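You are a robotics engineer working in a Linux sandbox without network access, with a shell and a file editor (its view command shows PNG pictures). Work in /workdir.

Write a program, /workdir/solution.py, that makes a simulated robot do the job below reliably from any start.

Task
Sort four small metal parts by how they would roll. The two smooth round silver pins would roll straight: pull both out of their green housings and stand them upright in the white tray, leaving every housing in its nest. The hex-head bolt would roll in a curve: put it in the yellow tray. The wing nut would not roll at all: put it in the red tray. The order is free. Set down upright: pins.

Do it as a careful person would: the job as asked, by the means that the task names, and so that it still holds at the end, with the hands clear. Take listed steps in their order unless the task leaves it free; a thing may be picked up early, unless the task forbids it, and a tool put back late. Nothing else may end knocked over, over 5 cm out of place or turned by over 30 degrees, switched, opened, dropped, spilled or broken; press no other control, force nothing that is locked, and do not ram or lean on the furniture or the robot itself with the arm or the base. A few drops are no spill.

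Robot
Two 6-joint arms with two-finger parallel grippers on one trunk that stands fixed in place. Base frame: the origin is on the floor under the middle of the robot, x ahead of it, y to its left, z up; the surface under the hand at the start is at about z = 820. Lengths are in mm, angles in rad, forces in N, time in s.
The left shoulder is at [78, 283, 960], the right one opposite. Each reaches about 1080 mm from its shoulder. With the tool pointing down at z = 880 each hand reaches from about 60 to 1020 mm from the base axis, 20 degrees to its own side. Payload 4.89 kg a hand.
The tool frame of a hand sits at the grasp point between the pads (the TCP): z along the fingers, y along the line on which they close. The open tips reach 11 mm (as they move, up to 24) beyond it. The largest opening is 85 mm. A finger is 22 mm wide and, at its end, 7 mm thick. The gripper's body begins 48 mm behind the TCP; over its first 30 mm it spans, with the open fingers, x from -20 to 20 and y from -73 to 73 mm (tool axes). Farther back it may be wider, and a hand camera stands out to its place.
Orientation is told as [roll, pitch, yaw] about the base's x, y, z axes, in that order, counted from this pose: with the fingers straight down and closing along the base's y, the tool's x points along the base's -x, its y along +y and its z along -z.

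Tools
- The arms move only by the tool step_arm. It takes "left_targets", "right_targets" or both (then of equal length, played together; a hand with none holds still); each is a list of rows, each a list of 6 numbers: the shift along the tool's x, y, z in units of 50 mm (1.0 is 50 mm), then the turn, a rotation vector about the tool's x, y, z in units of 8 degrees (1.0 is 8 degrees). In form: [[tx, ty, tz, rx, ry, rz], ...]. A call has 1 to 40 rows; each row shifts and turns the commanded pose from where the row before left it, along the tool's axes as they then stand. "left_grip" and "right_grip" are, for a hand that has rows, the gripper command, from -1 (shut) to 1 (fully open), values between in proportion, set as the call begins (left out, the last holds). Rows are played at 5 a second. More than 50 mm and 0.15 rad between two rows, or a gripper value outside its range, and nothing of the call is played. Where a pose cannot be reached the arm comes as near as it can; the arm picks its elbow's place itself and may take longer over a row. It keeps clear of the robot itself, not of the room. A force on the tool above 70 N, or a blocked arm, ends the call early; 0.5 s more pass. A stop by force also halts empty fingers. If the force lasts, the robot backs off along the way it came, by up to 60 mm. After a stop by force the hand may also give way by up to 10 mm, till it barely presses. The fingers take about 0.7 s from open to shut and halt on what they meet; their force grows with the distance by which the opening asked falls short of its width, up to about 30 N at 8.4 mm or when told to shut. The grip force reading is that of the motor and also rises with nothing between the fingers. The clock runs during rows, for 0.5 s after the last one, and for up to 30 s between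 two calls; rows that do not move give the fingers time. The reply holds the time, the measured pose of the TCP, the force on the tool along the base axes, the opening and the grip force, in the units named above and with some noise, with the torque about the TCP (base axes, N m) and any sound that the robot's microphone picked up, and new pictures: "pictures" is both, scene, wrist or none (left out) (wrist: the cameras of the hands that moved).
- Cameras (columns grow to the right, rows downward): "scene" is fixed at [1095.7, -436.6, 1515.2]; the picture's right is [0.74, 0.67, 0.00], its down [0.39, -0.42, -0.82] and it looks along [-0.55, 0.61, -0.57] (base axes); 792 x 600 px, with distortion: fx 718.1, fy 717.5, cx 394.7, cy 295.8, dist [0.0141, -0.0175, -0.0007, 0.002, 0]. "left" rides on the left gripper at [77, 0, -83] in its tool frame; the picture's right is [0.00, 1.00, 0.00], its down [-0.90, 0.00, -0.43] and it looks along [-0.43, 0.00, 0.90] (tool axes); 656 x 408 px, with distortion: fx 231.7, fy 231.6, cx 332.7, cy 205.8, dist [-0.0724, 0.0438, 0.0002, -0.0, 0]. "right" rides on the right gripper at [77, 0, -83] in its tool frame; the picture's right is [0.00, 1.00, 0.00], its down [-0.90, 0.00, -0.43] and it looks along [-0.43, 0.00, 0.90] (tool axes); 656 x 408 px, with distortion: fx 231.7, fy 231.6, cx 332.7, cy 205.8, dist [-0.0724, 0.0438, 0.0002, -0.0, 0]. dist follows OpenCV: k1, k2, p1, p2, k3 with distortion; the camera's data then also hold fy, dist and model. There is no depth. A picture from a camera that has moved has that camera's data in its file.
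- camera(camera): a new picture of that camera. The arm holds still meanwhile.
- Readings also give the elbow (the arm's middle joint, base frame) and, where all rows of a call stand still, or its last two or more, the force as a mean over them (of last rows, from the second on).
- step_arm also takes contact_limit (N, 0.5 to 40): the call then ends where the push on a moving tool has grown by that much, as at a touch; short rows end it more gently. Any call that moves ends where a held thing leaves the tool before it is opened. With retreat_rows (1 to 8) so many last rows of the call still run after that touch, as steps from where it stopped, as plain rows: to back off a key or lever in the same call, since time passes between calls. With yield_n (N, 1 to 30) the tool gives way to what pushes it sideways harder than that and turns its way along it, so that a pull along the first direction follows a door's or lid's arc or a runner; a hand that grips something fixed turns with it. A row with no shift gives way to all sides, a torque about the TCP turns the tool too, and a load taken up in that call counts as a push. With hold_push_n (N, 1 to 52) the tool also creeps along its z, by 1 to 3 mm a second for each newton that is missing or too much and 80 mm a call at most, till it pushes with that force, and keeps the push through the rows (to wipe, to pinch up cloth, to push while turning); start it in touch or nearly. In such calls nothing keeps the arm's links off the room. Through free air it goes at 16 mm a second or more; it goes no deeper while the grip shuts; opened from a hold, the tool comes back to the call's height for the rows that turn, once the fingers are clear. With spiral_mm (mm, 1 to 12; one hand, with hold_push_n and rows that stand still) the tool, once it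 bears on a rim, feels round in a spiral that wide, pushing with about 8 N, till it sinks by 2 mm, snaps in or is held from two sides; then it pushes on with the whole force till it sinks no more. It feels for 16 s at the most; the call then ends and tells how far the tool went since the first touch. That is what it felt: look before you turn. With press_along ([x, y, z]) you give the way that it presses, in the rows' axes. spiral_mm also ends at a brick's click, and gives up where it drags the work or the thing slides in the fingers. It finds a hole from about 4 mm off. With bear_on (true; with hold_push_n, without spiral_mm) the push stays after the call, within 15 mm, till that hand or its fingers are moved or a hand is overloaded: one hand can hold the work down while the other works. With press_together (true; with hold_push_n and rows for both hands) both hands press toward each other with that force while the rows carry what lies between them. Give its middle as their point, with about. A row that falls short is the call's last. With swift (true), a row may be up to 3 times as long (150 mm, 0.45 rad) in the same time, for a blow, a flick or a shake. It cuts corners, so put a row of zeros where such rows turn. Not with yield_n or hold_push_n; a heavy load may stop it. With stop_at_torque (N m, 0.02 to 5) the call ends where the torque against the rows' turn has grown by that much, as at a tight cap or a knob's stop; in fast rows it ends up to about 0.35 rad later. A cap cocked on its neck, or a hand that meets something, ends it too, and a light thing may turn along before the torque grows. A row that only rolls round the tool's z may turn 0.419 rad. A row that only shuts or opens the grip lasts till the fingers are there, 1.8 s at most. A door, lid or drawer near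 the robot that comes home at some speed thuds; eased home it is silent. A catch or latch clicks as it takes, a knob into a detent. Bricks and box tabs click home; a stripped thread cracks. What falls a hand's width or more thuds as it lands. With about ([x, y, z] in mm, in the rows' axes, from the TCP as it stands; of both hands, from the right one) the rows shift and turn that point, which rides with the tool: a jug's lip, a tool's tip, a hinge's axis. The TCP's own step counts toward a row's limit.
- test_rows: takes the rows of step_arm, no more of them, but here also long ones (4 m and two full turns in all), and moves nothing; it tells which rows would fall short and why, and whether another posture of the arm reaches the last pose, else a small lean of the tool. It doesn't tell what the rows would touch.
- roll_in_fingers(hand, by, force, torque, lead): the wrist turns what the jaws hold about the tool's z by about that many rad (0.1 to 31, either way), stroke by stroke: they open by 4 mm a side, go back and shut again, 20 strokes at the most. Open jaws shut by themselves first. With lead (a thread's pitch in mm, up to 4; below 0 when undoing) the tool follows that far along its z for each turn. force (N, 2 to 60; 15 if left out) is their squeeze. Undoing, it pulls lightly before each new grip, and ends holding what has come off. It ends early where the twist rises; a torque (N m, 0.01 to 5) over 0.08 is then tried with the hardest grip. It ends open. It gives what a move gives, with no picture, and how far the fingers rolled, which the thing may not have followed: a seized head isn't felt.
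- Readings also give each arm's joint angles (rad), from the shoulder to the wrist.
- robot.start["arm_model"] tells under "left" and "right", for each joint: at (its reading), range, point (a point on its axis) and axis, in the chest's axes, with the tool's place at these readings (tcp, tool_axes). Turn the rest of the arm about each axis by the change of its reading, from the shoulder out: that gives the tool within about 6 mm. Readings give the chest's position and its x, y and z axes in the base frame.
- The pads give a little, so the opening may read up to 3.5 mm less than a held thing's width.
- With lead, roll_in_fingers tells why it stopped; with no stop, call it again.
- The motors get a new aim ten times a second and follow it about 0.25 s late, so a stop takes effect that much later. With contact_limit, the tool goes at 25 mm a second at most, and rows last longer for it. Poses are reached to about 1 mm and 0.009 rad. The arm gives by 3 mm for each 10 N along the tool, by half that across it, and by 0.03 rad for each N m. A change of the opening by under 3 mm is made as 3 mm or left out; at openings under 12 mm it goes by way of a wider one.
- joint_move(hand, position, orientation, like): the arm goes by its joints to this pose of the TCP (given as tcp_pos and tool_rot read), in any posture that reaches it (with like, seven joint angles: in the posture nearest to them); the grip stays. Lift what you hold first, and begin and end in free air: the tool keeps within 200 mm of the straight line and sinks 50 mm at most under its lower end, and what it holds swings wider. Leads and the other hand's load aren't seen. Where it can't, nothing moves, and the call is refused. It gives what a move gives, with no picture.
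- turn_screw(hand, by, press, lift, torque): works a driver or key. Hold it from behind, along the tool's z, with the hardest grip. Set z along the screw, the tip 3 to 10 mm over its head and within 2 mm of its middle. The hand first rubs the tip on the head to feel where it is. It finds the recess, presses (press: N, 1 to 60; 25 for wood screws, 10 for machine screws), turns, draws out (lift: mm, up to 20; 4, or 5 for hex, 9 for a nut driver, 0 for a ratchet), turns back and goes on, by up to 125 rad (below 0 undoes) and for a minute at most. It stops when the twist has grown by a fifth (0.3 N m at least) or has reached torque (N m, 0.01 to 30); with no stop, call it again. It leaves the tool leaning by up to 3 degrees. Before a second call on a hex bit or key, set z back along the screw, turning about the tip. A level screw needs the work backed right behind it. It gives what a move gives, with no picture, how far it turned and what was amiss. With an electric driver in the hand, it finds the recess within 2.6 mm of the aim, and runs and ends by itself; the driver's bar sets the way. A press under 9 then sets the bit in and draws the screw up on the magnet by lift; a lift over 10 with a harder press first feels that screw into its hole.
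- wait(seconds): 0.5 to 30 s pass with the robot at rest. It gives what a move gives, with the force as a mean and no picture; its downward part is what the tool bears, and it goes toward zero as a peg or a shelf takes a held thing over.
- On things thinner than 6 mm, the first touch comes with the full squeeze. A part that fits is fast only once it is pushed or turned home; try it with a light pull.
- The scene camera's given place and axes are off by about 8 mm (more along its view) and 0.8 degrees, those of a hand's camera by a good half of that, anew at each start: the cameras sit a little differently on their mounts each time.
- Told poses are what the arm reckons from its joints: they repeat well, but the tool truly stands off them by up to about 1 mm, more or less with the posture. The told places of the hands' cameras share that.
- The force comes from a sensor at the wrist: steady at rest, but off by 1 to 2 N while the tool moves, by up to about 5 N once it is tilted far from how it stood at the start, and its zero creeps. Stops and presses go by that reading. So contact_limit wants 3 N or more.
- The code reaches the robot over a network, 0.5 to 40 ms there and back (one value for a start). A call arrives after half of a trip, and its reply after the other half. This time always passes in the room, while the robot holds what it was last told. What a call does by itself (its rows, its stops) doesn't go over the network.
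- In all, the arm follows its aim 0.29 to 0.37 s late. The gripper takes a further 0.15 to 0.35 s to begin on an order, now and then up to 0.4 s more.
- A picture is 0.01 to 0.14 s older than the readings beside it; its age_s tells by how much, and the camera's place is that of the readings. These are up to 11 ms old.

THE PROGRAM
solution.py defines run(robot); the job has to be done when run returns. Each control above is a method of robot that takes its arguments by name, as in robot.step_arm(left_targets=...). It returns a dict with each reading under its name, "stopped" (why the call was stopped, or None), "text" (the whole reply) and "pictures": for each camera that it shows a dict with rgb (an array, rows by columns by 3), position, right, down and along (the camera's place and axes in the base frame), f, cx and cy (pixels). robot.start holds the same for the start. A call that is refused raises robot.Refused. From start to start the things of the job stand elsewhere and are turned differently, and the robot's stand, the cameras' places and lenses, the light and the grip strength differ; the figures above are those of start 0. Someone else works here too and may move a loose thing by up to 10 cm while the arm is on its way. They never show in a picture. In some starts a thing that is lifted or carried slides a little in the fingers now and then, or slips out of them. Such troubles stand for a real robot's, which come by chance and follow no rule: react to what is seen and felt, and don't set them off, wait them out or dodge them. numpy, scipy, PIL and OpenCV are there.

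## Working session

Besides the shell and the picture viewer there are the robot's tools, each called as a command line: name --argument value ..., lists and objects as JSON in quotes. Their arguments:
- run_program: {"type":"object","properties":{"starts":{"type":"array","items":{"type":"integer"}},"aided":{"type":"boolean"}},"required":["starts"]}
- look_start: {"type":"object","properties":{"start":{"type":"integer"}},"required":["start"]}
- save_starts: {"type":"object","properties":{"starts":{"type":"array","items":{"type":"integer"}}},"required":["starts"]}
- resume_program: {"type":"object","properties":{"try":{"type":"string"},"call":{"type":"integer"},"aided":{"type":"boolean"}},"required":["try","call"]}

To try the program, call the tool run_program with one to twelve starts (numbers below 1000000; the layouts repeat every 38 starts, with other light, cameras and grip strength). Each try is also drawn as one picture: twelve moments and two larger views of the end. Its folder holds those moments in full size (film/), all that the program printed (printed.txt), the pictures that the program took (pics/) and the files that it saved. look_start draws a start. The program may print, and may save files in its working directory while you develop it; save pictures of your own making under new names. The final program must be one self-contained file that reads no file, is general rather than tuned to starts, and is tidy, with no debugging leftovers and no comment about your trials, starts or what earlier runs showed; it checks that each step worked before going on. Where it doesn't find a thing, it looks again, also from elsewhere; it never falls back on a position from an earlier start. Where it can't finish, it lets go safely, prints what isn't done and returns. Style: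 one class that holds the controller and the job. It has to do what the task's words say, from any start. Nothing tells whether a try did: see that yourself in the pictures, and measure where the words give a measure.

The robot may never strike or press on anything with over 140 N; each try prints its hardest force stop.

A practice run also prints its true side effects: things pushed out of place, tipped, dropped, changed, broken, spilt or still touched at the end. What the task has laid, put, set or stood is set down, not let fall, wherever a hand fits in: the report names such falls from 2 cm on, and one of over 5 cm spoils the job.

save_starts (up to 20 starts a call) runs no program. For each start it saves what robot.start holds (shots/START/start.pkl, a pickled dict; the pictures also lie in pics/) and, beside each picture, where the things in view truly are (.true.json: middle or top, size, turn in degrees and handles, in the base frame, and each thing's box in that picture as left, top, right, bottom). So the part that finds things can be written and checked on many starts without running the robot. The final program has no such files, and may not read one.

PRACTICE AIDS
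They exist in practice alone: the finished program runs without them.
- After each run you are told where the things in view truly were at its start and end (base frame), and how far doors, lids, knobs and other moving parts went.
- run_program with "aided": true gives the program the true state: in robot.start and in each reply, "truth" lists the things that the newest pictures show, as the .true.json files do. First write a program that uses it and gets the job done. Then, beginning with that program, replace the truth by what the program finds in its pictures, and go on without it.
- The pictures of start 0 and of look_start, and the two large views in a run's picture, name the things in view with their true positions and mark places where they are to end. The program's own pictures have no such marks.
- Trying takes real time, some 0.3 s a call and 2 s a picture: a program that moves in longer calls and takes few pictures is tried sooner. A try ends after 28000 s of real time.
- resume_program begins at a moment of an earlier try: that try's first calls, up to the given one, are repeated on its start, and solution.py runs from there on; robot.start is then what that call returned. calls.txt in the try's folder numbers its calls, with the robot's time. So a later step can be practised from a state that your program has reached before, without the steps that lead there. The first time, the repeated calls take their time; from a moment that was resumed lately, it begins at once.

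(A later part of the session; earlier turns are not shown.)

```bash
cd /workdir && ls runs | tail -15 && ls runs/$(ls runs | tail -1) | head -20 && grep -nE "truth|open\(|imwrite|pickle|debug|TODO" solution.py; grep -nE "^class |^def " solution.py
```

```text
039_start4037
040_start4033
040_start4034
041_start4045
041_start4048
041_start4049
041_start4051
041_start4052
041_start4053
041_start4054
041_start4056
041_start4059
041_start4060
041_start4062
041_start4093
calls.txt
film
film.png
pics
printed.txt
solution.py
47:def unit(vectors):
51:def at(point, z):
55:def flat_distance(a, b):
59:def ring(radius, count):
64:def place(shape, poses):
73:def seen_from(pose, points):
79:def outside_tray(tray, points):
84:def line_angle(angle):
89:def heading(angle):
93:def tool_axes(roll=0.0, pitch=0.0, yaw=0.0):
97:def tool_angles(axes):
101:def leaning_axes(axis=UP, toward=heading(HEADING), lean=LEAN):
108:def poses_through(stops, step, turn):
119:def rows_through(poses):
124:def tip_reach(gap):
129:def search(score, start, span, step, rounds=3):
142:def blur(image, sigma):
146:def disc(radius):
150:def sample(image, pixels):
154:def project(view, points):
166:def level_grid(view, centre, half, z, cell):
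173:def make_view(picture, tcp, axes, gap, mount):
197:def edge_directions(rgb):
207:def support_along(field, pixels, directions):
213:def edge_support(view, points, tangents):
219:def fit_mount(view):
244:def tint(rgb, colour):
251:def colour_of(rgb):
256:def tray_outline(grow, z=TRAY_RIM_Z):
264:def fit_tray(view, colour, guess, hidden=0.0):
281:def find_tray(view, colour):
305:def tray_walls(view, tray, grid):
321:def find_islands(view, trays, half):
367:def green_share(view):
373:def housing_support(view, green, racks):
380:def find_rack(view):
392:def fit_top(views, guess, span, height_span=0):
403:def make_pin(centre, axis=UP, number=None, falling=False):
410:def pin_rims(centres, axes):
418:def pin_outline(eye, centres, axes):
434:def hide_rims(view, trays):
444:def mark_changes(view, before):
455:def changed_places(views, centre, free_space):
474:def streak_directions(view):
482:def pin_support(views, centres, axes):
499:def fit_pin(views, guess, free_space):
544:def solid_distance(*beyond):
550:def room_distance(points, rack, trays, pins):
569:def hand_balls(gap):
579:def clears_post(rack, position, axes):
586:def part_grasps(pose, length, floor):
611:def pin_grasps(pin):
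643:def pin_places(grasp, tray):
661:def lane_route(rack, start, goal):
671:class Sorter:
1223:def run(robot):
```

View /workdir/runs/041_start4049/film.png

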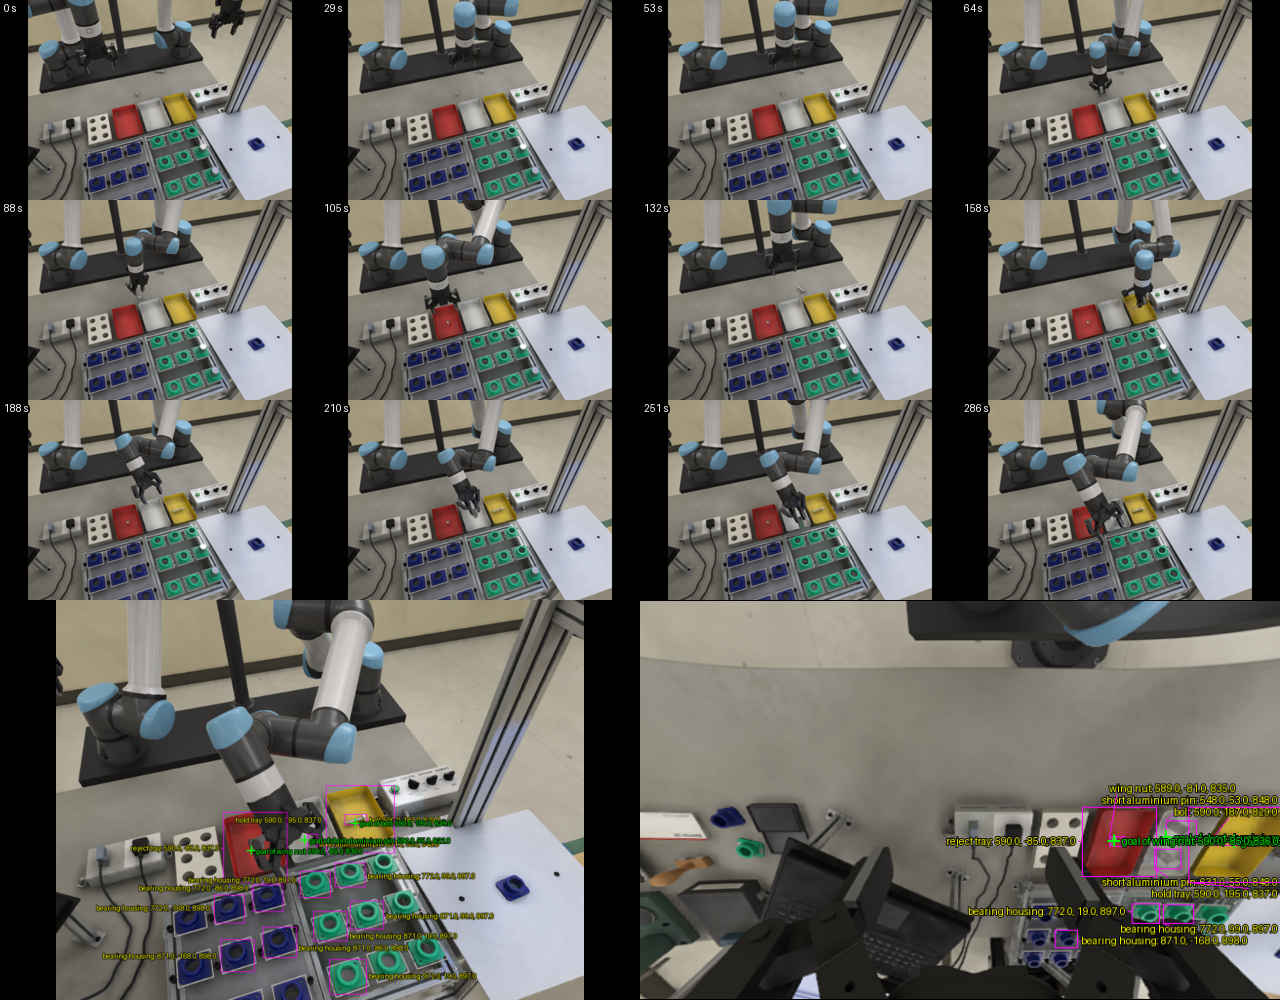

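```bash
cd /workdir && for d in runs/041_*; do echo "== $d $(cmp $d/solution.py solution.py && echo same)"; cat $d/printed.txt; done; sed -n 1,46p solution.py
```

```text
== runs/041_start4045 same
done
== runs/041_start4048 same
done
== runs/041_start4049 same
wing nut: the fingers are empty
wing nut: the fingers are empty
bolt: the fingers are empty
done
== runs/041_start4051 same
done
== runs/041_start4052 same
done
== runs/041_start4053 same
done
== runs/041_start4054 same
done
== runs/041_start4056 same
done
== runs/041_start4059 same
pins: the fingers are empty
done
== runs/041_start4060 same
done
== runs/041_start4062 same
done
== runs/041_start4093 same
done
"""Sort two pins, a hex bolt and a wing nut into their trays with the left hand and its camera.

Lengths are in mm and angles in rad, in the base frame. A flat pose is (x, y, yaw).
"""
from itertools import product
from types import SimpleNamespace

import cv2
import numpy as np
from scipy.spatial.transform import Rotation

UP = np.array([0.0, 0.0, 1.0])
TOOL_DOWN = np.diag([-1.0, 1.0, -1.0])
FULL_OPENING, PART_OPENING = 85.0, 40.0
TOUCH_FORCE = 6.0
# A held pin may slide this far down in the fingers; the hand and its load keep a margin from the room.
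SLIDE, MARGIN = 18.0, 6.0
ATTEMPTS, ROUNDS = 6, 3

TABLE_Z, CLEAR_Z = 820.0, 980.0
TRAY_HALF = np.array([95.0, 62.5])
TRAY_FLOOR_Z, TRAY_RIM_Z = 824.0, 855.0
TRAY_COLOURS = ("white", "yellow", "red")
# The bolt crosses its tray's wall broadside: end first, it would be left propped there if it slipped.
PARTS = {
    "wing nut": SimpleNamespace(tray="red", lengths=(27, 52), broadside=False),
    "bolt": SimpleNamespace(tray="yellow", lengths=(54, 85), broadside=True),
}
STEPS = (*PARTS, "pins")

PIN_COUNT, PIN_RADIUS, PIN_LENGTH = 2, 12.5, 48.0
NESTS = np.array([[x, y, 0.0] for x in (-100, 0, 100) for y in (-80, 0, 80)])
NEST_Z, FLANGE_Z, COLLAR_Z = 887.0, 892.0, 907.0
COLLAR_RADIUS, COLLAR_WALL = 16.25, 6.5
# In the rack's frame: its overhanging top, its base, the control box, its switches and the camera post.
FIXTURES = np.array([[[-158, -450, 852], [200, 600, 890]], [[-144, -450, 0], [200, 600, 890]],
                     [[-366, 178, 0], [-255, 415, 864]], [[-345, 188, 0], [-285, 405, 896]],
                     [[-171, 301, 0], [-131, 381, 1600]]], float)
SURVEY = ((-170, 30), (-70, -110), (-360, -210), (-480, -40), (-400, 90), (-310, -60))
# The hand leans outward and to the left: it reaches farther and the forearm clears the camera post.
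LEAN, HEADING = np.radians([40, 25])
SHOULDER, TURNING_X = np.array([60.0, 420.0, 0.0]), 560.0


# ---------------------------------------------------------------- geometry
```

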